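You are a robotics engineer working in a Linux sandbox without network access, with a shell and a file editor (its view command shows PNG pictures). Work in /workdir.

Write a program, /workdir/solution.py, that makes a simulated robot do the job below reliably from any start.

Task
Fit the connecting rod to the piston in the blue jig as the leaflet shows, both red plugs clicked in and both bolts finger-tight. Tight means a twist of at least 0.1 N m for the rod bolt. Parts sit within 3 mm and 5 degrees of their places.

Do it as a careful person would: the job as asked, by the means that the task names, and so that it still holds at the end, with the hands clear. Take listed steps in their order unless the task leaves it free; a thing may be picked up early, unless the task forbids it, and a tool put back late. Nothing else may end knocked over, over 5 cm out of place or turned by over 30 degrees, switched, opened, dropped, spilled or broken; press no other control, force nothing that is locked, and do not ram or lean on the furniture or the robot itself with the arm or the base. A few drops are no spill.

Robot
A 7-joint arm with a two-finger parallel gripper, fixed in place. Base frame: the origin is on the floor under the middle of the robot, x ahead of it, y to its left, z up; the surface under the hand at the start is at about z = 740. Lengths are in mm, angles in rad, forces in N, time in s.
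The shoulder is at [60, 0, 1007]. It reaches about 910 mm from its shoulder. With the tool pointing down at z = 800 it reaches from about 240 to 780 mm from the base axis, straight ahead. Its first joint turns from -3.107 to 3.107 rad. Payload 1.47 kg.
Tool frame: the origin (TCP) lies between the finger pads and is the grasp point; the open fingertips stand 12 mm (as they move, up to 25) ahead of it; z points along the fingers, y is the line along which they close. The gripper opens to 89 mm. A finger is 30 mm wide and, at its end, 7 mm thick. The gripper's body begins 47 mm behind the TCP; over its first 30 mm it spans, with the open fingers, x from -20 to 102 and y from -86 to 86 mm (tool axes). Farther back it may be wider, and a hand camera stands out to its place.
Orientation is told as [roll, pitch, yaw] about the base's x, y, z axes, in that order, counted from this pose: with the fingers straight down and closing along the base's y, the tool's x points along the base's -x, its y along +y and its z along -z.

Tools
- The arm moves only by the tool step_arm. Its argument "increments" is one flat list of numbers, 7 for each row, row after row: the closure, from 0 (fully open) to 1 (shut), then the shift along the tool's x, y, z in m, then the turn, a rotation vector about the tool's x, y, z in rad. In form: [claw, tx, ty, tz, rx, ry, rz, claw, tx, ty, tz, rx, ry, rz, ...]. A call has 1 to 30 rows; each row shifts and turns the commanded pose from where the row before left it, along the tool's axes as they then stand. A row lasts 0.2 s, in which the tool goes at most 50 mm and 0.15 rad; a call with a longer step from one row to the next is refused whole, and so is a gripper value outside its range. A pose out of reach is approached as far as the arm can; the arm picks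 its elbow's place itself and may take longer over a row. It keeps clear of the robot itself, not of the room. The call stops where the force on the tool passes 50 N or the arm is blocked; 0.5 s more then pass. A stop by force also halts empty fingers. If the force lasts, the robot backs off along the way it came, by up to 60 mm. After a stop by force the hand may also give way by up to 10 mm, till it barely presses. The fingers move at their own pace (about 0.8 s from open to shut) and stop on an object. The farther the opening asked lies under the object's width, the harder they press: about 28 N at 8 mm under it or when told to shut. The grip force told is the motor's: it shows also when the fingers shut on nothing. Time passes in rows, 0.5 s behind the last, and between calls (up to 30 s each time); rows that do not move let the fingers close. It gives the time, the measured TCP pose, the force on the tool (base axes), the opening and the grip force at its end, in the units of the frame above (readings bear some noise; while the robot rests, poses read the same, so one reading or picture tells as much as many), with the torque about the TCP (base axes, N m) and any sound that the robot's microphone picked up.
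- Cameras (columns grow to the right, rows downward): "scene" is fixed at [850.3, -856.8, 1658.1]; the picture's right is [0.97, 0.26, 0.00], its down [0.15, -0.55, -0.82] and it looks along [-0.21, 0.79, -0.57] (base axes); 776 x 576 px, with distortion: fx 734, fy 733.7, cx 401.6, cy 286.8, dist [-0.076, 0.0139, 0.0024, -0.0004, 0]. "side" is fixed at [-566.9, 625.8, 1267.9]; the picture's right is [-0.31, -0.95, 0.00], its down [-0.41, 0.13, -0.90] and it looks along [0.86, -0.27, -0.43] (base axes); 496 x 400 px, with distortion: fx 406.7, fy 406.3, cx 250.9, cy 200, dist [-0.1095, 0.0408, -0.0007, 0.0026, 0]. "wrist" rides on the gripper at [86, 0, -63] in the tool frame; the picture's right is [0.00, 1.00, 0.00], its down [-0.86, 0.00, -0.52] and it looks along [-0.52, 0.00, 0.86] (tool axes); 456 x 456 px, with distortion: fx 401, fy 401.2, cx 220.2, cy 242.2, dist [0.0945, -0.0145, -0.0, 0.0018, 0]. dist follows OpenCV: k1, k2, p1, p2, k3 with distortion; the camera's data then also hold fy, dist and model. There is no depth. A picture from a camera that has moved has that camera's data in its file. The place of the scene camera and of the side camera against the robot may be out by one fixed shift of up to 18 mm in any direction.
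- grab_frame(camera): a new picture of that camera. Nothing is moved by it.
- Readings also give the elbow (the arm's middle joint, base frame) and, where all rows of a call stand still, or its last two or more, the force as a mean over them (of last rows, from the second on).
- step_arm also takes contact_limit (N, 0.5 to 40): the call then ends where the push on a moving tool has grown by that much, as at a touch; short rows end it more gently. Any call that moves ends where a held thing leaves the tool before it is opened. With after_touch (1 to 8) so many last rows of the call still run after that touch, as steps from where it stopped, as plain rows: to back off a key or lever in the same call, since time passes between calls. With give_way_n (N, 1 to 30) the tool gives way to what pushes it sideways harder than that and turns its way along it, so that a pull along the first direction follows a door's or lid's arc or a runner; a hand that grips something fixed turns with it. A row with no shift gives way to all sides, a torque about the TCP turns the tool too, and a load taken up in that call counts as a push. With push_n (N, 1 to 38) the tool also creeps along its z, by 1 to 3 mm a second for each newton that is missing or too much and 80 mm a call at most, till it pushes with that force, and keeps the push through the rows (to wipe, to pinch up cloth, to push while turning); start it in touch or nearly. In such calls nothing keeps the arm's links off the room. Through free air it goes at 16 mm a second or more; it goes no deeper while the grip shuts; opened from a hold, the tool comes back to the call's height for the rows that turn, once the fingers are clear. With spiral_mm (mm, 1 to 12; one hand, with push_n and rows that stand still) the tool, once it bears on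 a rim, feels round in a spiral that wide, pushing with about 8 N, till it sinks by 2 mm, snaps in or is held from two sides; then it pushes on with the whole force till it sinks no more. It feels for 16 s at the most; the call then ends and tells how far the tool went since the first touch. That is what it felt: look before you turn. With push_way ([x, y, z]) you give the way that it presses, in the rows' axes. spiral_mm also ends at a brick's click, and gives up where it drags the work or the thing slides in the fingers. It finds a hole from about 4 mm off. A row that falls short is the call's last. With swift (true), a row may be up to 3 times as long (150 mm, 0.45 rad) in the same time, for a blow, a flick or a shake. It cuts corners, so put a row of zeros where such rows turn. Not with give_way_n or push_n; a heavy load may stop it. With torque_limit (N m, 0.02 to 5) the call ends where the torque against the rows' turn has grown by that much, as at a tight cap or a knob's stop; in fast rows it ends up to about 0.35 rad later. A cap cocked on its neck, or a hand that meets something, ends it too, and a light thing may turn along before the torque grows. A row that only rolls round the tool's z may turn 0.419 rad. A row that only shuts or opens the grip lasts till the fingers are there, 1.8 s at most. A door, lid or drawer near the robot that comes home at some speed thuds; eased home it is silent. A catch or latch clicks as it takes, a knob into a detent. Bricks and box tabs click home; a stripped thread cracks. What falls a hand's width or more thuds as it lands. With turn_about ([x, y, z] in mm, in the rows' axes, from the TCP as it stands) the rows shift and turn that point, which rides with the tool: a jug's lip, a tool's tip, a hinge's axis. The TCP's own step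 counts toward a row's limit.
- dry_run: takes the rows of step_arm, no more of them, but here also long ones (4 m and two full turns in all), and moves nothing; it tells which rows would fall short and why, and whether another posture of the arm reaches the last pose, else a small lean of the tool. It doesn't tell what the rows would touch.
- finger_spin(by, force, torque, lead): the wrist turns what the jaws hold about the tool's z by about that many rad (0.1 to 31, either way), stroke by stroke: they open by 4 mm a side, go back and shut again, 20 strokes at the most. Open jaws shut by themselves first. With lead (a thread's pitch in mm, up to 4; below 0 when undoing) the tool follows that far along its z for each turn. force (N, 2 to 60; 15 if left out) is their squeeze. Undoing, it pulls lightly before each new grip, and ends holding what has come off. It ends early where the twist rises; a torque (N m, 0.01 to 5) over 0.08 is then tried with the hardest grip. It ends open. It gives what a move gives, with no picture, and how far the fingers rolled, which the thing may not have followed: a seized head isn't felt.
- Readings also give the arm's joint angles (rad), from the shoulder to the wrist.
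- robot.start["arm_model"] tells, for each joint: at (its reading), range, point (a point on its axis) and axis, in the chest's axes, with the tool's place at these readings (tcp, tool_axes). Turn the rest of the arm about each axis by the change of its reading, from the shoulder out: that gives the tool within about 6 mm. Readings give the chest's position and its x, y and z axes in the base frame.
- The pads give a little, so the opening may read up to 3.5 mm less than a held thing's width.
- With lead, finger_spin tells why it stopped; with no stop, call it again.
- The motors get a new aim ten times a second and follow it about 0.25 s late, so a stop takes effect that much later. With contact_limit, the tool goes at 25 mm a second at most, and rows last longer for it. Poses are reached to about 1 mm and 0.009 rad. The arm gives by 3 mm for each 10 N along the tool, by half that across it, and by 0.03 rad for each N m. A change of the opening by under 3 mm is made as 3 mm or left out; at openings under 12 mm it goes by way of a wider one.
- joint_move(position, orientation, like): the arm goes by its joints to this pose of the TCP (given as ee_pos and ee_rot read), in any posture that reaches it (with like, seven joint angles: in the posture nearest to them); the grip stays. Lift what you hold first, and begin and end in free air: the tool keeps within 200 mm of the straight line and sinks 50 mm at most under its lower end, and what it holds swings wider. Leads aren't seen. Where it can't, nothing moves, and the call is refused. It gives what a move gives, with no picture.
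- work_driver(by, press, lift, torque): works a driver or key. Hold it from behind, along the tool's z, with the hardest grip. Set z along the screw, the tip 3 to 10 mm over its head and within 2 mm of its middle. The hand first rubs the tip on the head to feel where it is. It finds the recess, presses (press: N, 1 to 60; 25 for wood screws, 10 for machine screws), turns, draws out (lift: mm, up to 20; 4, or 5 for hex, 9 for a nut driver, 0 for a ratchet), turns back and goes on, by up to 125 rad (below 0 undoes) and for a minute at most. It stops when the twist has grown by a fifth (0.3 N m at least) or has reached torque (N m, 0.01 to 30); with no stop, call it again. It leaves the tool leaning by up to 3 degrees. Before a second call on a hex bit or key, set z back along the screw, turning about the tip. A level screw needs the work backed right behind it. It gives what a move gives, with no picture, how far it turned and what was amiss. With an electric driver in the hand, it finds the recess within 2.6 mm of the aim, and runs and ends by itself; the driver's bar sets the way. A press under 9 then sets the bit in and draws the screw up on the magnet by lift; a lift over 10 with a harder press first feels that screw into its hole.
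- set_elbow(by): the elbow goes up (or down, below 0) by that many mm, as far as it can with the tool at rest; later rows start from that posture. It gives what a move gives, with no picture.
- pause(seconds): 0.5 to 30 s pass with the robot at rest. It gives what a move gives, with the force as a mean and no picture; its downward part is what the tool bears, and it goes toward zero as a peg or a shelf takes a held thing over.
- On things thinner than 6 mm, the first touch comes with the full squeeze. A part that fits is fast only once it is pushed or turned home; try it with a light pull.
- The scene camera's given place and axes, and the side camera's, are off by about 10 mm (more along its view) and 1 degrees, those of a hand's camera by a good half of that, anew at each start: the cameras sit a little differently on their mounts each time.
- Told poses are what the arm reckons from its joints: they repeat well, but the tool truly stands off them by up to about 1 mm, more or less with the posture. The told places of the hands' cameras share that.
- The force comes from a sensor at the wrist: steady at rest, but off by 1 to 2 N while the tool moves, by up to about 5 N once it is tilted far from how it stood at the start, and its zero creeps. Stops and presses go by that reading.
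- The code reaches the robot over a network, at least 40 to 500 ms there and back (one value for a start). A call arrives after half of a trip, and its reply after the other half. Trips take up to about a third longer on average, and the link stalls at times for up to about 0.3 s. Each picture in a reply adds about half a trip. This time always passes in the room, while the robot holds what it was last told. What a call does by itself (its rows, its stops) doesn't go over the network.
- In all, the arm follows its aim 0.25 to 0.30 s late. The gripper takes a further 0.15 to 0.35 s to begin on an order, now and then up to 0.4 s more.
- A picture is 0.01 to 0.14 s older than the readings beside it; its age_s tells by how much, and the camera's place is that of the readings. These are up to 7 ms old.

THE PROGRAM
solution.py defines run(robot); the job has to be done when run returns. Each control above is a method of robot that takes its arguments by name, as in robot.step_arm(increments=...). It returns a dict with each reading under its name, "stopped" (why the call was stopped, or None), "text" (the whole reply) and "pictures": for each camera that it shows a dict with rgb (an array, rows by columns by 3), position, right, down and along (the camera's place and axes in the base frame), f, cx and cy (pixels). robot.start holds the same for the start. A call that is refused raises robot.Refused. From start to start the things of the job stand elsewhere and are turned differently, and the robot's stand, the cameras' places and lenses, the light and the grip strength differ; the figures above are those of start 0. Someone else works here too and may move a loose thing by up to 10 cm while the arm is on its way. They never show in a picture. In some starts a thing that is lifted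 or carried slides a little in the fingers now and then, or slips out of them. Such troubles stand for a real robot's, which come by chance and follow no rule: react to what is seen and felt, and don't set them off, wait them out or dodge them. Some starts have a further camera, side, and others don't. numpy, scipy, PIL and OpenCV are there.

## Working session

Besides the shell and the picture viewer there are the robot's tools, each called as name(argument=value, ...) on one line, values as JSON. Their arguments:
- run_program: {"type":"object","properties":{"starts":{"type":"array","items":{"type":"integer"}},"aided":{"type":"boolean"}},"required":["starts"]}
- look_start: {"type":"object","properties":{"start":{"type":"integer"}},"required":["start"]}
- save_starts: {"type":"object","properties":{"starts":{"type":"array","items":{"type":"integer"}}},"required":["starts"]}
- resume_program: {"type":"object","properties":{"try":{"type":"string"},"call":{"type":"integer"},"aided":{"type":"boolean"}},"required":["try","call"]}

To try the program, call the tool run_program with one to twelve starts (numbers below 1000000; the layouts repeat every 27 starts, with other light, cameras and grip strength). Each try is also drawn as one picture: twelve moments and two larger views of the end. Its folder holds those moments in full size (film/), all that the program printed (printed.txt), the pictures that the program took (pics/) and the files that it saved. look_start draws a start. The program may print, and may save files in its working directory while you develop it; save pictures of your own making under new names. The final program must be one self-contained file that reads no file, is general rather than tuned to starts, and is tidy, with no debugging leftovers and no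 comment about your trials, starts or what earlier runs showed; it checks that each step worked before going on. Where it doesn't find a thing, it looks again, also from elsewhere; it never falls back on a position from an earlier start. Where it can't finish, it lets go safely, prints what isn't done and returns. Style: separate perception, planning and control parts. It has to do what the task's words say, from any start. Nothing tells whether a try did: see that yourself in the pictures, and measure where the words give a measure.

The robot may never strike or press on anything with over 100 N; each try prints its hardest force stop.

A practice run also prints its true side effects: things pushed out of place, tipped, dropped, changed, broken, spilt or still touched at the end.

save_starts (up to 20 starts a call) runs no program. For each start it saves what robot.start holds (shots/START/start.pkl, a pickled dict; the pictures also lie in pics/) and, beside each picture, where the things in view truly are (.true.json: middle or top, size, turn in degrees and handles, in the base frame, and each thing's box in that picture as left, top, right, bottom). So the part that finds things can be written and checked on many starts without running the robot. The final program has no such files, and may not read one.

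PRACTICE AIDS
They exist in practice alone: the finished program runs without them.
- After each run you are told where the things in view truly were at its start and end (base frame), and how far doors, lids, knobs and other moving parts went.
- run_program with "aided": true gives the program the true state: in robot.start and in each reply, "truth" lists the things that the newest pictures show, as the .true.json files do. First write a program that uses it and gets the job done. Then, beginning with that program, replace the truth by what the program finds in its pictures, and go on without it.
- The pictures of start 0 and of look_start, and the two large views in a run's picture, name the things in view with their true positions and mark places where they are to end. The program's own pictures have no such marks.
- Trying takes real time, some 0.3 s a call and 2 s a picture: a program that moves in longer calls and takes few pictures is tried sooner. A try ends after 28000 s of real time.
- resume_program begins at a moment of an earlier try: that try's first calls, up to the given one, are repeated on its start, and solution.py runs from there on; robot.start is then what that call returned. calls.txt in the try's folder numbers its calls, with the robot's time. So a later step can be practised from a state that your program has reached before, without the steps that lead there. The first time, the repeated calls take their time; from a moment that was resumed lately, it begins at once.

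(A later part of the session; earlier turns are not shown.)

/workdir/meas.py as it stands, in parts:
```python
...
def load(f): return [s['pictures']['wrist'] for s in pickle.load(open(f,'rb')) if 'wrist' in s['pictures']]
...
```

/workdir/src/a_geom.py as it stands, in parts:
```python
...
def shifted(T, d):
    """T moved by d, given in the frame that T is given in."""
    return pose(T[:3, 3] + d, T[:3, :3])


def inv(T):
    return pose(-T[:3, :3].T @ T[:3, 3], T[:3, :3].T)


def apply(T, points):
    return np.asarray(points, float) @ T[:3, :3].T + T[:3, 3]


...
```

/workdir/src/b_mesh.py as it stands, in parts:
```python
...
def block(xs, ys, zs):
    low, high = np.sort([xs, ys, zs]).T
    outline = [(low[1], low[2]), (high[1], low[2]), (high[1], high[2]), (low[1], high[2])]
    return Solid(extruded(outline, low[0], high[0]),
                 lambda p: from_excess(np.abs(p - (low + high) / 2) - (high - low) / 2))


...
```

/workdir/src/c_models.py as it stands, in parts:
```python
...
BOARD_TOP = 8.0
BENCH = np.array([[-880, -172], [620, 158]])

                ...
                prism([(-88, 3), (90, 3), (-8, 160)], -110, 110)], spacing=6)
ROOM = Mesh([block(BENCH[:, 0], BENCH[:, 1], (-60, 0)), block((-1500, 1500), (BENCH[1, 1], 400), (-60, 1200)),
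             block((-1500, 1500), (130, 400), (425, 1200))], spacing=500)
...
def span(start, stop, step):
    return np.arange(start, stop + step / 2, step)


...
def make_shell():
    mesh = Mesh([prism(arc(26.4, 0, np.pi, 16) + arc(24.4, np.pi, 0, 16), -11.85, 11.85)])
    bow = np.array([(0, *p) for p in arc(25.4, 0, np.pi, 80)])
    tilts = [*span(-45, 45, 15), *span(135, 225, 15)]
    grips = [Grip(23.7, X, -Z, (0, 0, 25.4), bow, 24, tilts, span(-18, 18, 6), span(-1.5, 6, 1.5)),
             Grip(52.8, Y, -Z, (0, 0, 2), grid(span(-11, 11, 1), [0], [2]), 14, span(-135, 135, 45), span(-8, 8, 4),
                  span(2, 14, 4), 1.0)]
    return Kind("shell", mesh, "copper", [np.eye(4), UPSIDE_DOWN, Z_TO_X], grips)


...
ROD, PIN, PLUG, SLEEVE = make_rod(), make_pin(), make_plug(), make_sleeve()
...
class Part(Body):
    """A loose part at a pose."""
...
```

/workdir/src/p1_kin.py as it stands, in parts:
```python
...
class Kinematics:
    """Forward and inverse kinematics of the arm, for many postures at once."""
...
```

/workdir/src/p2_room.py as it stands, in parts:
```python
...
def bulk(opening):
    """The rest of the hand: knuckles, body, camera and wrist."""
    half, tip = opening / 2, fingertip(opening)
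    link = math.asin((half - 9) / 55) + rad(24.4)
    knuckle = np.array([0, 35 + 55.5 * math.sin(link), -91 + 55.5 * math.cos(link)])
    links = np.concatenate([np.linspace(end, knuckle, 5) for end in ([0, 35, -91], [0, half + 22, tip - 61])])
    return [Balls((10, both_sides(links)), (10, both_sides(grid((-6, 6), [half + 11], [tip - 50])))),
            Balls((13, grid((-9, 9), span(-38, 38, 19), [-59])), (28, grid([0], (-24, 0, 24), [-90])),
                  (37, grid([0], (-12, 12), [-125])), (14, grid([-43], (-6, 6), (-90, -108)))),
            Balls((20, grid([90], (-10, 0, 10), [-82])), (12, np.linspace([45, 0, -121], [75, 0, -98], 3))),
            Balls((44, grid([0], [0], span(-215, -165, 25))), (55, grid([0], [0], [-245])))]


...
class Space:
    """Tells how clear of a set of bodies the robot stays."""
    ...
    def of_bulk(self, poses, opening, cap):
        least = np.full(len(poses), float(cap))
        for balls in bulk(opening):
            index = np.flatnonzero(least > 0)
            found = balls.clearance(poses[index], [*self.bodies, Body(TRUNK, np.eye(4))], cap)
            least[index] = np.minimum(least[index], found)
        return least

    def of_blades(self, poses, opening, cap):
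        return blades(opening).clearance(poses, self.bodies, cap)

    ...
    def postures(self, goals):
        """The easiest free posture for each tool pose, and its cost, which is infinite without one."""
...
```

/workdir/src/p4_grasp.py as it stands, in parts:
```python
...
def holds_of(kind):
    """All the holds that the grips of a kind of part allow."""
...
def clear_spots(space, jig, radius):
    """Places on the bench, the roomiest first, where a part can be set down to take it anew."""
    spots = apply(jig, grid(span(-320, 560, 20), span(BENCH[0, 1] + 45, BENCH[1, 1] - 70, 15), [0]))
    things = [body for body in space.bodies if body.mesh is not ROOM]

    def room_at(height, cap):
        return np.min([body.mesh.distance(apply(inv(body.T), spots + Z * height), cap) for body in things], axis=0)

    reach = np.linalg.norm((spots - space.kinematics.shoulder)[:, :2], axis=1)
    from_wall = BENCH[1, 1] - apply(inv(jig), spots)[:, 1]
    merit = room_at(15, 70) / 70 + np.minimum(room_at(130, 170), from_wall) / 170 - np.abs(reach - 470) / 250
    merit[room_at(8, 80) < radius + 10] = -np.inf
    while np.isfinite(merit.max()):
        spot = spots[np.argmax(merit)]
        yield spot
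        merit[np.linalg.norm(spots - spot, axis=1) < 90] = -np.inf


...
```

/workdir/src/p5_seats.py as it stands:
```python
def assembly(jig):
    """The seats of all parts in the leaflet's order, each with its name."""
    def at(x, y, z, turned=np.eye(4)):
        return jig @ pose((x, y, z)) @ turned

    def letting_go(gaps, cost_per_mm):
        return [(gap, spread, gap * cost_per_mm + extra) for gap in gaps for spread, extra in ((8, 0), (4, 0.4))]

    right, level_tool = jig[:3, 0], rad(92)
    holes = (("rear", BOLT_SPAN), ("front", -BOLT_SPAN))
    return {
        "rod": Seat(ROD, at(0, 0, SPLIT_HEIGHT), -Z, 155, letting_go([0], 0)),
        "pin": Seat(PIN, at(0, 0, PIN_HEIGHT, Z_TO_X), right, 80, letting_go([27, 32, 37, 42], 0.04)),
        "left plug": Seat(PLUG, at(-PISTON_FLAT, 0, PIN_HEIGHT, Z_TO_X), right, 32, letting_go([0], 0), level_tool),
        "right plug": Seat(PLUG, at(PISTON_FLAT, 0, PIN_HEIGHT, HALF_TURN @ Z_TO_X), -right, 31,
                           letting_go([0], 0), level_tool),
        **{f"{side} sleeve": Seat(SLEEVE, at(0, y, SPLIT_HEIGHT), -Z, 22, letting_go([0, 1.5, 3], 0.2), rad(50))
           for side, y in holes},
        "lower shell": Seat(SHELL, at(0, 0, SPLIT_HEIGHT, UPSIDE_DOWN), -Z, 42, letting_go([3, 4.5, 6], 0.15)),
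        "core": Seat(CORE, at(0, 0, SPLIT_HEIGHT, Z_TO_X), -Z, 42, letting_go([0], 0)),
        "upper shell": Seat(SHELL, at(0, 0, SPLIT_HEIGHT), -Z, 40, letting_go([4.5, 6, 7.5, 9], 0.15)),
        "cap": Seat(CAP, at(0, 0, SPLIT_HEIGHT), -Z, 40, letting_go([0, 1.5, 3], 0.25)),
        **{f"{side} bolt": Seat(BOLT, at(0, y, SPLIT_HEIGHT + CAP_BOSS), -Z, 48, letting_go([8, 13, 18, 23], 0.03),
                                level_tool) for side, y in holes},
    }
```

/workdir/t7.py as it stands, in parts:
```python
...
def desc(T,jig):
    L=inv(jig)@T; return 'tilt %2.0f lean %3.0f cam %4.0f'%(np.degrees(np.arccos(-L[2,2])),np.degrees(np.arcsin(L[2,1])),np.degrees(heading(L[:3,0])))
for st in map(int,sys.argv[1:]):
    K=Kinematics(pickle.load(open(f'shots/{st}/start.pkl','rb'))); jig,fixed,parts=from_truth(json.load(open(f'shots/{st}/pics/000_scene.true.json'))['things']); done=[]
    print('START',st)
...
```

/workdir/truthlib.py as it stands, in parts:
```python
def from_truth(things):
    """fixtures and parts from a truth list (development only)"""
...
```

```bash
cd /workdir
python3 - <<'E'
s=open('src/p2_room.py').read()
s=s.replace("knuckle = np.array([0, 35 + 55.5 * math.sin(link), -91 + 55.5 * math.cos(link)])","knuckle = np.array([0, 29.5 + 55.5 * math.sin(link), -93 + 55.5 * math.cos(link)])")
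open('src/p2_room.py','w').write(s)
s=open('src/c_models.py').read()
s=s.replace("block((-1500, 1500), (BENCH[1, 1], 400), (-60, 1200))","block((-1500, 1500), (WALL, 400), (-60, 1200))").replace("BENCH = np","WALL = 164.0\nBENCH = np")
s=s.replace("bow, 24, tilts, span(-18, 18, 6), span(-1.5, 6, 1.5))","bow, 14, tilts, span(-18, 18, 6), span(-1, 6, 1))")
open('src/c_models.py','w').write(s)
s=open('src/p4_grasp.py').read()
s=s.replace("from_wall = BENCH[1, 1] -","from_wall = WALL -")
open('src/p4_grasp.py','w').write(s)
E
cat > t8.py <<'E'
exec(open('t7.py').read().split('for st in')[0])
for st in map(int,sys.argv[1:]):
    K=Kinematics(pickle.load(open(f'shots/{st}/start.pkl','rb'))); jig,fixed,parts=from_truth(json.load(open(f'shots/{st}/pics/000_scene.true.json'))['things'])
    A=assembly(jig); space=Space(K,[*fixed.values(),Part(ROD,A['rod'].T)]); seat=A['right plug']; H=holds_of(PLUG)
    poses=(seat.T@PLUG.alike@H.T[:,None]).reshape(-1,4,4); ok=poses[:,2,2]<0.05; poses=poses[ok]; hc=np.repeat(H.cost,24)[ok]
    b=np.min([space.of_bulk(shifted(np.eye(4),-seat.way*d)@poses,23.5,15) for d in (0,15,31)],0); f=space.of_blades(poses,23.5,5); q,c=space.postures(poses)
    o=np.argsort(-np.minimum(b,f*5)+hc)
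    print(st,apply(inv(jig),fixed['stand'].T[:3,3]))
    seen=set()
    for i in o[:200]:
        d=desc(poses[i],jig)
        if d in seen or len(seen)>7: continue
        seen.add(d); print('  ',d,'bulk %.1f blade %.1f hold %.1f ik %.1f'%(b[i],f[i],hc[i],c[i]),q[i])
E
python3 t8.py 4 15 18
```

```text
[('rod', 804), ('pin', 928), ('plug', 164), ('sleeve', 878), ('shell', 1450), ('core', 506), ('cap', 1292), ('bolt', 1304)] 0.3371140956878662
4 [148. -25.   0.]
   tilt 61 lean  60 cam  171 bulk 11.0 blade 2.5 hold 1.2 ik inf [0. 0. 0. 0. 0. 0. 0.]
   tilt 75 lean -75 cam   -0 bulk 3.2 blade 0.5 hold 0.1 ik inf [0. 0. 0. 0. 0. 0. 0.]
   tilt 75 lean  75 cam  180 bulk 3.2 blade 0.5 hold 0.1 ik inf [0. 0. 0. 0. 0. 0. 0.]
   tilt 75 lean  75 cam  170 bulk 3.5 blade 2.0 hold 1.4 ik inf [0. 0. 0. 0. 0. 0. 0.]
   tilt 75 lean -75 cam  -10 bulk 3.5 blade 2.0 hold 1.4 ik inf [0. 0. 0. 0. 0. 0. 0.]
   tilt 76 lean  75 cam  161 bulk 2.7 blade 0.5 hold 1.2 ik inf [0. 0. 0. 0. 0. 0. 0.]
   tilt 76 lean -75 cam  -19 bulk 2.7 blade 0.5 hold 1.2 ik inf [0. 0. 0. 0. 0. 0. 0.]
   tilt 62 lean -60 cam  -17 bulk 5.1 blade 0.5 hold 1.6 ik inf [0. 0. 0. 0. 0. 0. 0.]
15 [139. -56.   0.]
   tilt 76 lean -75 cam  -19 bulk 2.7 blade 0.5 hold 1.2 ik inf [0. 0. 0. 0. 0. 0. 0.]
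   tilt 76 lean  75 cam  161 bulk 2.7 blade 0.5 hold 1.2 ik inf [0. 0. 0. 0. 0. 0. 0.]
   tilt 61 lean  60 cam   -9 bulk -0.3 blade 2.0 hold 0.4 ik inf [0. 0. 0. 0. 0. 0. 0.]
   tilt 61 lean -60 cam  171 bulk -0.3 blade 2.0 hold 0.4 ik inf [0. 0. 0. 0. 0. 0. 0.]
   tilt 60 lean -60 cam  180 bulk -1.1 blade 1.5 hold 0.4 ik inf [0. 0. 0. 0. 0. 0. 0.]
   tilt 75 lean -75 cam  -10 bulk -1.0 blade 0.0 hold 1.0 ik inf [0. 0. 0. 0. 0. 0. 0.]
   tilt 75 lean  75 cam  170 bulk -1.0 blade 0.0 hold 1.0 ik inf [0. 0. 0. 0. 0. 0. 0.]
   tilt 61 lean -60 cam -171 bulk -1.3 blade 0.8 hold 0.8 ik inf [0. 0. 0. 0. 0. 0. 0.]
18 [135.06  57.28   0.  ]
   tilt 61 lean -60 cam    9 bulk 15.0 blade 3.0 hold 0.4 ik 0.3 [ 1.25  0.66  0.    2.44  0.27 -1.02  1.66]
   tilt 61 lean  60 cam -171 bulk 15.0 blade 3.0 hold 0.4 ik 0.3 [ 1.25  0.66  0.    2.44  0.27 -1.02 -1.48]
   tilt 60 lean  60 cam  180 bulk 15.0 blade 4.0 hold 0.8 ik 0.3 [ 1.41  0.68  0.    2.36  0.66 -0.97 -1.64]
   tilt 60 lean -60 cam   -0 bulk 15.0 blade 4.0 hold 0.8 ik 0.3 [ 1.41  0.68  0.    2.36  0.66 -0.97  1.5 ]
   tilt 45 lean -45 cam   -0 bulk 13.4 blade 3.5 hold 0.8 ik 0.3 [ 1.41  0.5   0.    2.3   0.93 -0.54  1.18]
   tilt 61 lean -60 cam   -9 bulk 12.5 blade 4.5 hold 1.6 ik 0.4 [ 1.3   0.39  0.    2.26 -2.12  0.73 -2.15]
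   tilt 61 lean  60 cam  171 bulk 12.5 blade 4.5 hold 1.6 ik 0.4 [ 1.3   0.39  0.    2.26 -2.12  0.73  0.99]
   tilt 46 lean -45 cam    7 bulk 9.1 blade 2.7 hold 0.1 ik 0.3 [ 1.22  0.46  0.    2.43  0.26 -0.56  1.66]
```

```bash
cd /workdir; ls; wc -l src/*
```

```text
D4.npy
devlib.py
e1.py
e10.py
e2.py
e3.py
e4.py
e5.py
e6.py
e7.py
e8.py
e9.py
fitdims.py
jig1.pkl
jig4.pkl
lib0.py
m1.py
m10.py
m2.py
m3.py
m4.py
m5.py
m6.py
m7.py
m8.py
m9.py
meas.py
mk.sh
mont.py
old
pics
runs
shots
solution.py
src
start0
t0.py
t1.py
t2.py
t3.py
t4.py
t5.py
t6.py
t7.py
t8.py
t_kin.py
truthlib.py
v
  116 src/a_geom.py
  163 src/b_mesh.py
  199 src/c_models.py
  152 src/d1_view.py
   90 src/p1_kin.py
  121 src/p2_room.py
   68 src/p3_route.py
  201 src/p4_grasp.py
   27 src/p5_seats.py
 1137 total
```

```bash
cd /workdir; cat src/a_geom.py src/b_mesh.py src/c_models.py
```

```text
"""Fits the connecting rod to the piston in the blue jig, step by step as the leaflet shows.

Lengths are in mm, angles in rad, poses are 4 x 4 matrices in the base frame.
The jig frame has its origin on the bench under the piston, x to the right along the
gudgeon pin, y towards the wall and z up.
"""
import functools
import itertools
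import math

import cv2
import numpy as np
from scipy import ndimage
from scipy.sparse import csgraph
from scipy.spatial.transform import Rotation

# ======================================================================================
# Geometry
# ======================================================================================

X, Y, Z = np.eye(3)
TOOL_DOWN = np.diag([-1.0, 1.0, -1.0])
rad = np.radians


def unit(v):
    v = np.asarray(v, float)
    return v / np.maximum(np.linalg.norm(v, axis=-1, keepdims=True), 1e-12)


def turn(rotvec):
    return Rotation.from_rotvec(rotvec).as_matrix()


def rotvec(R):
    return Rotation.from_matrix(R).as_rotvec()


def pose(p=(0, 0, 0), R=None):
    T = np.eye(4)
    T[:3, 3] = p
    if R is not None:
        T[:3, :3] = R
    return T


def spin(axis, angle):
    return pose(R=turn(np.asarray(axis) * angle))


def shifted(T, d):
    """T moved by d, given in the frame that T is given in."""
    return pose(T[:3, 3] + d, T[:3, :3])


def inv(T):
    return pose(-T[:3, :3].T @ T[:3, 3], T[:3, :3].T)


def apply(T, points):
    return np.asarray(points, float) @ T[:3, :3].T + T[:3, 3]


def twist(v):
    """The small motion with shift v[:3] and turn v[3:]."""
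    return pose(v[:3], turn(v[3:]))


def frame_from(z, y):
    """Rotation whose z axis is z and whose y axis is as near to y as may be."""
    z = unit(z)
    y = unit(y - z * np.dot(y, z))
    return np.column_stack([np.cross(y, z), y, z])


def heading(v):
    return math.atan2(v[1], v[0])


def level(angle):
    return np.array([math.cos(angle), math.sin(angle), 0.0])


def angle_between(a, b):
    return math.acos(float(np.clip(np.dot(unit(a), unit(b)), -1, 1)))


def gap(A, B):
    """Distance and angle between two poses."""
    return np.linalg.norm(A[:3, 3] - B[:3, 3]), np.linalg.norm(rotvec(A[:3, :3].T @ B[:3, :3]))


def between(A, B, s):
    return pose(A[:3, 3] + s * (B[:3, 3] - A[:3, 3]),
                A[:3, :3] @ turn(s * rotvec(A[:3, :3].T @ B[:3, :3])))


def in_box(points, low, high):
    inside = (points > low) & (points < high)
    return inside[..., 0] & inside[..., 1] & inside[..., 2]


def grid(*axes):
    return np.array(list(itertools.product(*axes)), float)


def thinned(points, cell):
    """One of the points from each cube of that size."""
    return points[np.unique(np.floor(points / cell), axis=0, return_index=True)[1]]


Z_TO_X = spin(Y, np.pi / 2)
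HALF_TURN = spin(Z, np.pi)
UPSIDE_DOWN = spin(X, np.pi)


class Solid:
    """A closed body: its triangles, and a function for the signed distance from its skin."""

    def __init__(self, triangles, distance):
        self.triangles, self.distance = np.asarray(triangles, float), distance
        self.low, self.high = self.triangles.min((0, 1)), self.triangles.max((0, 1))

    def at(self, T):
        back = inv(T)
        return Solid(apply(T, self.triangles), lambda points: self.distance(apply(back, points)))


def from_excess(excess):
    """Signed distance of points that lie outside by excess along each axis."""
    return np.linalg.norm(np.maximum(excess, 0), axis=-1) + np.minimum(excess.max(-1), 0)


def outline_distance(outline, cell=0.25, border=20):
    """Function for the signed distance from a closed plane outline."""
    outline = np.array(outline, float)
    cell = max(cell, np.ptp(outline, axis=0).max() / 500)
    low, high = outline.min(0) - border, outline.max(0) + border
    inside = np.zeros(np.ceil((high - low) / cell).astype(int)[::-1] + 1, np.uint8)
    cv2.fillPoly(inside, [np.round((outline - low) / cell * 16).astype(np.int32)], 1, shift=4)
    outer, inner = (cv2.distanceTransform(m, cv2.DIST_L2, cv2.DIST_MASK_PRECISE) for m in (1 - inside, inside))
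    field = (outer - np.maximum(inner - 1, 0)) * cell

    def distance(points):
        near = np.clip(points, low, high)
        column, row = np.round((near - low) / cell).astype(int).T
        return field[row, column] + np.linalg.norm(points - near, axis=-1)
    return distance


def extruded(outline, x0, x1):
    """Triangles of the body between x0 and x1 whose (y, z) outline runs anticlockwise."""
    def left_of(a, b, c):
        return (b[0] - a[0]) * (c[1] - a[1]) - (b[1] - a[1]) * (c[0] - a[0])

    ring = [tuple(p) for p in outline]
    faces = []
    for a, b in zip(ring, ring[1:] + ring[:1]):
        faces += [[(x0, *a), (x0, *b), (x1, *b)], [(x0, *a), (x1, *b), (x1, *a)]]
    while len(ring) > 2:
        for i in range(len(ring)):
            ear = a, b, c = ring[i - 2], ring[i - 1], ring[i]
            if left_of(a, b, c) > 1e-9 and not any(
                    min(left_of(a, b, p), left_of(b, c, p), left_of(c, a, p)) > -1e-9
                    for p in ring if p not in ear):
                break
        faces += [[(x1, *a), (x1, *b), (x1, *c)], [(x0, *c), (x0, *b), (x0, *a)]]
        del ring[i - 1]
    return faces


def prism(outline, x0, x1):
    flat = outline_distance(outline)
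    return Solid(extruded(outline, x0, x1), lambda p: from_excess(
        np.column_stack([flat(p[:, 1:]), np.abs(p[:, 0] - (x0 + x1) / 2) - (x1 - x0) / 2])))


def block(xs, ys, zs):
    low, high = np.sort([xs, ys, zs]).T
    outline = [(low[1], low[2]), (high[1], low[2]), (high[1], high[2]), (low[1], high[2])]
    return Solid(extruded(outline, low[0], high[0]),
                 lambda p: from_excess(np.abs(p - (low + high) / 2) - (high - low) / 2))


def lathe(profile, facets=24):
    """Solid turned about z whose (radius, z) profile runs anticlockwise."""
    angles = np.arange(facets + 1) % facets * 2 * np.pi / facets
    rings = [np.column_stack([r * np.cos(angles), r * np.sin(angles), z + 0 * angles]) for r, z in profile]
    faces = []
    for i, (low, high) in enumerate(zip(rings, rings[1:])):
        if profile[i][0] > 0:
            faces.append(np.stack([low[:-1], low[1:], high[1:]], 1))
        if profile[i + 1][0] > 0:
            faces.append(np.stack([low[:-1], high[1:], high[:-1]], 1))
    flat = outline_distance([(r or -5, z) for r, z in profile])
    return Solid(np.concatenate(faces), lambda p: flat(np.column_stack([np.hypot(p[:, 0], p[:, 1]), p[:, 2]])))


def tube(inner, outer, z0, z1, facets=24, chamfer=0.0):
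    wall = [(outer - chamfer, z0), (outer, z0 + chamfer), (outer, z1 - chamfer), (outer - chamfer, z1)]
    return lathe([(inner, z0), *(wall if chamfer else wall[1:3]), (inner, z1), (inner, z0)], facets)


def arc(radius, start, end, steps=12, centre=(0, 0)):
    angles = np.linspace(start, end, steps + 1)
    return [(centre[0] + radius * math.cos(a), centre[1] + radius * math.sin(a)) for a in angles]


def hole_mark(centre, radius, T=np.eye(4)):
    """The rim of a hole in a face that looks along z, as edges of a Mesh."""
    rim = apply(T, [(*p, centre[2]) for p in arc(radius, 0, 2 * np.pi, 20, centre)])
    normals = np.tile(T[:3, 2], (len(rim) - 1, 1))
    return np.stack([rim[:-1], rim[1:], normals, normals], 1)


class Mesh:
    """The solids of a thing, and points along the edges that may show in a picture."""

    def __init__(self, solids, marks=(), spacing=2.0):
        self.solids = solids
        self.triangles = np.concatenate([s.triangles for s in solids])
        self.normals = self._normals(self.triangles)
        edges = np.concatenate([self._edges(s.triangles) for s in solids] + list(marks))
        a, b, first, second = edges.transpose(1, 0, 2)
        length = np.linalg.norm(b - a, axis=1)
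        counts = np.maximum(1, np.round(length / spacing)).astype(int)
        which = np.repeat(np.arange(len(edges)), counts)
        share = np.concatenate([(np.arange(n) + 0.5) / n for n in counts])
        self.points = a[which] + share[:, None] * (b - a)[which]
        self.tangents = unit(b - a)[which]
        self.lengths = (length / counts)[which]
        self.sides = np.stack([first, second])[:, which]
        bend = np.sum(first * second, axis=1)
        self.sharp = ((bend < math.cos(rad(28))) | (bend > 0.99999))[which]
        self.corners = np.unique(self.triangles.reshape(-1, 3).round(3), axis=0)
        self.low, self.high = self.corners.min(0), self.corners.max(0)
        self.middle = (self.low + self.high) / 2
        self.radius = np.linalg.norm(self.corners - self.middle, axis=1).max()

    @staticmethod
    def _normals(t):
        return unit(np.cross(t[:, 1] - t[:, 0], t[:, 2] - t[:, 0]))

    @classmethod
    def _edges(cls, triangles):
        """Rows of: both ends of an edge and the normals of its two faces."""
        seen, edges = {}, []
        for corners, normal in zip(triangles, cls._normals(triangles)):
            keys = [tuple(c) for c in corners.round(4) + 0.0]
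            for i, j in ((0, 1), (1, 2), (2, 0)):
                other = seen.get((keys[j], keys[i]))
                seen[keys[i], keys[j]] = normal
                if other is not None and np.dot(other, normal) < 0.9999:
                    edges.append([corners[i], corners[j], normal, other])
        return np.array(edges)

    def distance(self, points, reach):
        """Signed distances of the points from the thing; those over reach are told as reach."""
        flat = points.reshape(-1, 3)
        found = np.full(len(flat), float(reach))
        near = np.flatnonzero(in_box(flat, self.low - reach, self.high + reach))
        for solid in self.solids if len(near) else ():
            index = near[in_box(flat[near], solid.low - reach, solid.high + reach)]
            if len(index):
                found[index] = np.minimum(found[index], solid.distance(flat[index]))
        return found.reshape(points.shape[:-1])


class Body:
    """A mesh at a pose."""

    def __init__(self, mesh, T):
        self.mesh, self.T = mesh, T

    @property
    def middle(self):
        return apply(self.T, self.mesh.middle)


# ======================================================================================
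# The things of the job
# ======================================================================================

SPLIT_HEIGHT = 196.1      # of the rod's split face, when the rod hangs in the jig
STAND_HEIGHT = 168.0      # of the same face in the orange stand
PIN_HEIGHT = 60.8
PISTON_FLAT = 39.5
BOLT_SPAN = 36.5
CAP_BOSS = 23.7
BOARD_TOP = 8.0
WALL = 164.0
BENCH = np.array([[-880, -172], [620, 158]])


def hanger(split):
    """The two pockets that carry the rod's ears, and the bar that joins them."""
    ledge, chamfer, top = split - 25.4, split - 18.9, split - 15.0
    pocket = [block((-18, 18), (30.2, 51.8), (split - 37.3, ledge)),
              prism([(46, ledge), (51.8, ledge), (51.8, top), (49, top), (46, chamfer)], -18, 18)]
    cheek = [(12.55, ledge), (18, ledge), (18, top), (15.5, top), (12.55, chamfer)]
    pocket += [prism(cheek, 32.2, 45.8).at(spin(Z, np.pi / 2)), prism(cheek, -45.8, -32.2).at(spin(Z, -np.pi / 2))]
    return [block((-25.9, -18), (-51.8, 51.8), (split - 49.2, split - 34.3)),
            *pocket, *(solid.at(HALF_TURN) for solid in pocket)]


def cradle(T):
    """The posts on which a plug lies, its stem along x."""
    posts = [block((-19, -13), (-3, 3), (8, 19))]
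    for side in (1, -1):
        posts += [block((1.2, 5.8), (14 * side, 17.5 * side), (8, 24.6)),
                  block((17.2, 22.9), (7.6 * side, 11.3 * side), (8, 26))]
    return [post.at(T) for post in posts]


def half_bearing(boss, inner=26.65, outer=33.7):
    """The arch that is both the cap and, upside down, the rod's big end."""
    rise = math.asin(boss / outer)
    return prism([(inner, 0), (45.5, 0), (45.5, boss), *arc(outer, rise, np.pi - rise, 10),
                  (-45.5, boss), (-45.5, 0), *arc(inner, np.pi, 0, 16)[:-1]], -12, 12)


def piston():
    flat = math.acos(PISTON_FLAT / 42.6)
    side = arc(42.6, flat - np.pi / 2, np.pi / 2 - flat, 12)
    waist = prism(side + [(-y, -z) for y, z in side], 42, 80).at(spin(Y, -np.pi / 2))
    solids = [lathe([(0, 11.5), (42.6, 11.5), (42.6, 42), (0, 42)], 32), tube(39.3, 42.6, 80, 88.2, 32)]
    holes = [hole_mark((0, 0, PISTON_FLAT), 13.8, pose((0, 0, PIN_HEIGHT)) @ spin(Y, turned))
             for turned in (np.pi / 2, -np.pi / 2)]
    return Mesh(solids + [waist], holes)


JIG = Mesh([block((-69.4, 69.4), (-84.6, 84.6), (0, 11.5)), block((-25, 17.2), (52.6, 79.4), (11.5, 169.3)),
            tube(43, 50.1, 11.5, 27, 32), *hanger(SPLIT_HEIGHT)],
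           [hole_mark((x, y, 13.7), 4.5) for x, y in grid((-58, 58), (-73, 73))], 3)
PISTON = piston()
STAND = Mesh([block((-44.5, 44.5), (-59.5, 79.7), (0, 10)), block((-25.5, 17.7), (53.1, 67.4), (10, 141)),
              *hanger(STAND_HEIGHT)], spacing=3)
WIDE_BOARD = Mesh([block((-85, 85), (-120, 120), (0, BOARD_TOP)), block((-70, 70), (85.5, 115.5), (8, 38)),
                   *(lathe([(0, 8), (3.6, 8), (3.6, 15), (0, 15)], 12).at(pose((x, 40, 0))) for x in (-35, 35)),
                   *(block((x - 2.9, x + 2.9), (y - 1.8, y + 1.8), (8, 19)) for x, y in grid((-10, 30), (-69, -101))),
                   *cradle(pose((0, -20, 0)))], [hole_mark((x, 100, 38), 4.5) for x in (-35, 35)], 3)
NARROW_BOARD = Mesh([block((-45, 45), (-120, 120), (0, BOARD_TOP)),
                     *(block((-half, half), (y - 1.85, y + 1.85), (8, top))
                       for half, y, top in ((16, 97.6, 15), (16, 53.6, 15), (10, 4.5, 16.4), (10, -43.8, 16.4))),
                     *cradle(pose((0, -90, 0)) @ HALF_TURN)], spacing=3)
LEAFLET = Mesh([prism([(-96, 3), (-90, 0), (45, 262), (39, 265)], -210, 210), block((-170, 170), (-88, 96), (0, 3)),
                prism([(-88, 3), (90, 3), (-8, 160)], -110, 110)], spacing=6)
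ROOM = Mesh([block(BENCH[:, 0], BENCH[:, 1], (-60, 0)), block((-1500, 1500), (WALL, 400), (-60, 1200)),
             block((-1500, 1500), (130, 400), (425, 1200))], spacing=500)
PEDESTAL = Mesh([block((-160, 220), (-200, 240), (600, 740)), block((-260, 20), (60, 300), (1520, 1720)),
                 lathe([(0, 740), (40, 740), (40, 1600), (0, 1600)]).at(pose((-120, 190, 0)))], spacing=500)
TRUNK = Mesh([lathe([(0, 740), (75, 740), (115, 940), (115, 1080), (0, 1080)]).at(pose((60, 0, 0)))], spacing=500)


class Grip:
    """A family of ways to hold a part, all with the jaws closing along the same line.

    The pads should cover `need` of the contact points; `toward` is the tool's way at no tilt.
    Slides and depths tell how far beside and past the anchor the fingertips may stand.
    """

    def __init__(self, width, across, toward, anchor, contacts, need, tilts, slides, depths,
                 cost=0.0, centring=0.01):
        self.width, self.across, self.toward, self.anchor = width, across, toward, np.array(anchor, float)
        self.contacts, self.need, self.cost, self.centring = contacts, need, cost, centring
        self.tilts, self.slides, self.depths = rad(np.array(tilts, float)), slides, depths


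class Kind:
    """A kind of loose part: its shape, the turns that leave it alike, its rests and its grips."""

    def __init__(self, name, mesh, colour, rests, grips, lathed=False, reversible=False):
        self.name, self.mesh, self.colour, self.grips, self.lathed = name, mesh, colour, grips, lathed
        self.rests = [shifted(T, -Z * apply(T, mesh.corners)[:, 2].min()) for T in rests]
        turns = [spin(Z, a) for a in np.arange(24) * np.pi / 12] if lathed else [np.eye(4), HALF_TURN]
        self.alike = np.array(turns + [T @ UPSIDE_DOWN for T in turns if reversible])
        self.skin = thinned(mesh.points, 5)

    def misfit(self, T, goal):
        """How far, in mm and rad, the part at T is from the goal."""
        D = inv(goal) @ T
        angles = [angle_between(D[:3, 2], S[:3, 2]) if self.lathed else gap(D, S)[1] for S in self.alike]
        return np.linalg.norm(apply(D, self.mesh.middle) - self.mesh.middle), min(angles)


def on_axis(z0, z1):
    return grid([0], [0], np.arange(z0, z1 + 0.1))


def on_face(mesh, x, limit=46):
    points = grid([x], np.arange(-limit, limit + 1), np.arange(-35, 36))
    return points[mesh.distance(points, 1) < -0.2] * [0, 1, 1]


def span(start, stop, step):
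    return np.arange(start, stop + step / 2, step)


def make_rod():
    shank = [(-9.3, -120), (9.3, -120), (13.8, -42), (20, -28), (-20, -28), (-13.8, -42)]
    mesh = Mesh([half_bearing(25.4).at(UPSIDE_DOWN), prism(shank, -7.7, 7.7),
                 tube(13.9, 18.2, -12, 12, 32).at(pose((0, 0, PIN_HEIGHT - SPLIT_HEIGHT)) @ Z_TO_X)],
                [hole_mark((0, y, 0), 6.2) for y in (-BOLT_SPAN, BOLT_SPAN)])
    grips = [Grip(24, X, -Z, (0, 0, -30), on_face(mesh, 11), 160, span(-40, 40, 10), span(-12, 12, 4),
                  span(0, 9, 1.5), centring=0.15)]
    return Kind("rod", mesh, "steel", [Z_TO_X], grips)


def make_pin():
    grips = [Grip(27, Y, -X, (0, 0, 0), on_axis(-30, 30), 16, span(-50, 50, 10), span(0, 30, 5), span(4, 28, 4))]
    return Kind("pin", Mesh([tube(7.2, 13.5, -32, 32, 32, 1.5)]), "steel", [Z_TO_X, np.eye(4)], grips, True, True)


def make_plug():
    profile = [(0, -20), (7, -20), (7.75, -19.2), (7.75, -2.6), (16.4, -2.6), (16.4, 0), (13.05, 0), (13.05, 6),
               (12.3, 6.8), (7.08, 6.8), (7.08, 23.5), (5.4, 26), (0, 26)]
    grips = [Grip(15.5, Y, -X, (0, 0, -11), on_axis(-19, -4), 13, span(-90, 10, 10), span(-16, 16, 2), span(3, 15, 3))]
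    rests = [spin(Y, rad(69)), spin(Y, rad(116)), np.eye(4)]
    return Kind("plug", Mesh([lathe(profile, 32)], spacing=1.5), "red", rests, grips, True)


def make_sleeve():
    mesh = Mesh([tube(4, 5.7, -8, 8, 24, 0.8)], spacing=1.5)
    grips = [Grip(11.4, Y, -Z, (0, 0, 4), on_axis(-7, 7), 5, span(-90, 90, 15), span(-12, 12, 6), span(1.5, 10.5, 1.5))]
    return Kind("sleeve", mesh, "steel", [np.eye(4), Z_TO_X], grips, True, True)


def make_shell():
    mesh = Mesh([prism(arc(26.4, 0, np.pi, 16) + arc(24.4, np.pi, 0, 16), -11.85, 11.85)])
    bow = np.array([(0, *p) for p in arc(25.4, 0, np.pi, 80)])
    tilts = [*span(-45, 45, 15), *span(135, 225, 15)]
    grips = [Grip(23.7, X, -Z, (0, 0, 25.4), bow, 14, tilts, span(-18, 18, 6), span(-1, 6, 1)),
             Grip(52.8, Y, -Z, (0, 0, 2), grid(span(-11, 11, 1), [0], [2]), 14, span(-135, 135, 45), span(-8, 8, 4),
                  span(2, 14, 4), 1.0)]
    return Kind("shell", mesh, "copper", [np.eye(4), UPSIDE_DOWN, Z_TO_X], grips)


def make_core():
    profile = [(0, -15.8), (28, -15.8), (28, -13.6), (24.3, -13.6), (24.3, 13.6), (28, 13.6), (28, 15.8), (0, 15.8)]
    disc = np.array([(*p, 0) for p in grid(span(-27, 27, 3), span(-27, 27, 3)) if np.hypot(*p) < 27])
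    grips = [Grip(31.6, Z, -X, (0, 0, 0), disc, 70, [0], [0], span(-12, 8, 4)),
             Grip(56, Y, -Z, (0, 0, 0), grid([0], [0], (-14.7, 14.7)), 2, span(-60, 60, 15), span(-12, 12, 4),
                  span(0, 16, 4), 1.0)]
    return Kind("core", Mesh([lathe(profile, 32)]), "yellow", [Z_TO_X, np.eye(4)], grips, True, True)


def make_cap():
    mesh = Mesh([half_bearing(CAP_BOSS)], [hole_mark((0, y, CAP_BOSS), 4.2) for y in (-BOLT_SPAN, BOLT_SPAN)])
    grips = [Grip(24, X, -Z, (0, 0, 30), on_face(mesh, 11, 30), 70, span(-50, 50, 10), span(-12, 12, 3),
                  span(0, 9, 1.5))]
    return Kind("cap", mesh, "steel", [np.eye(4), Z_TO_X], grips)


def make_bolt():
    shank = [(0, -37.7), (2.9, -37.7), (3.67, -36.9), (3.67, 0), (8.3, 0), (8.3, 1.3), (0, 1.3)]
    mesh = Mesh([lathe(shank, 20), lathe([(0, 1.3), (7, 1.3), (7, 11), (0, 11)], 16)], spacing=1.5)
    grips = [Grip(13.6, Y, -Z, (0, 0, 6), on_axis(2, 10), 6, span(-90, 90, 15), span(-15, 15, 1.5), span(1.5, 7.5, 2)),
             Grip(7.3, Y, -X, (0, 0, -17), on_axis(-36, -2), 20, span(-45, 45, 15), span(-6, 6, 3), span(3, 12, 1.5))]
    return Kind("bolt", mesh, "steel", [spin(Y, rad(83)), UPSIDE_DOWN], grips, True)


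ROD, PIN, PLUG, SLEEVE = make_rod(), make_pin(), make_plug(), make_sleeve()
SHELL, CORE, CAP, BOLT = make_shell(), make_core(), make_cap(), make_bolt()


class Part(Body):
    """A loose part at a pose."""

    def __init__(self, kind, T):
        super().__init__(kind.mesh, T)
        self.kind = kind


def fingertip(opening):
    """How far the fingertips stand ahead of the TCP."""
    return math.sqrt(55 ** 2 - (opening / 2 - 9) ** 2) - 30
```

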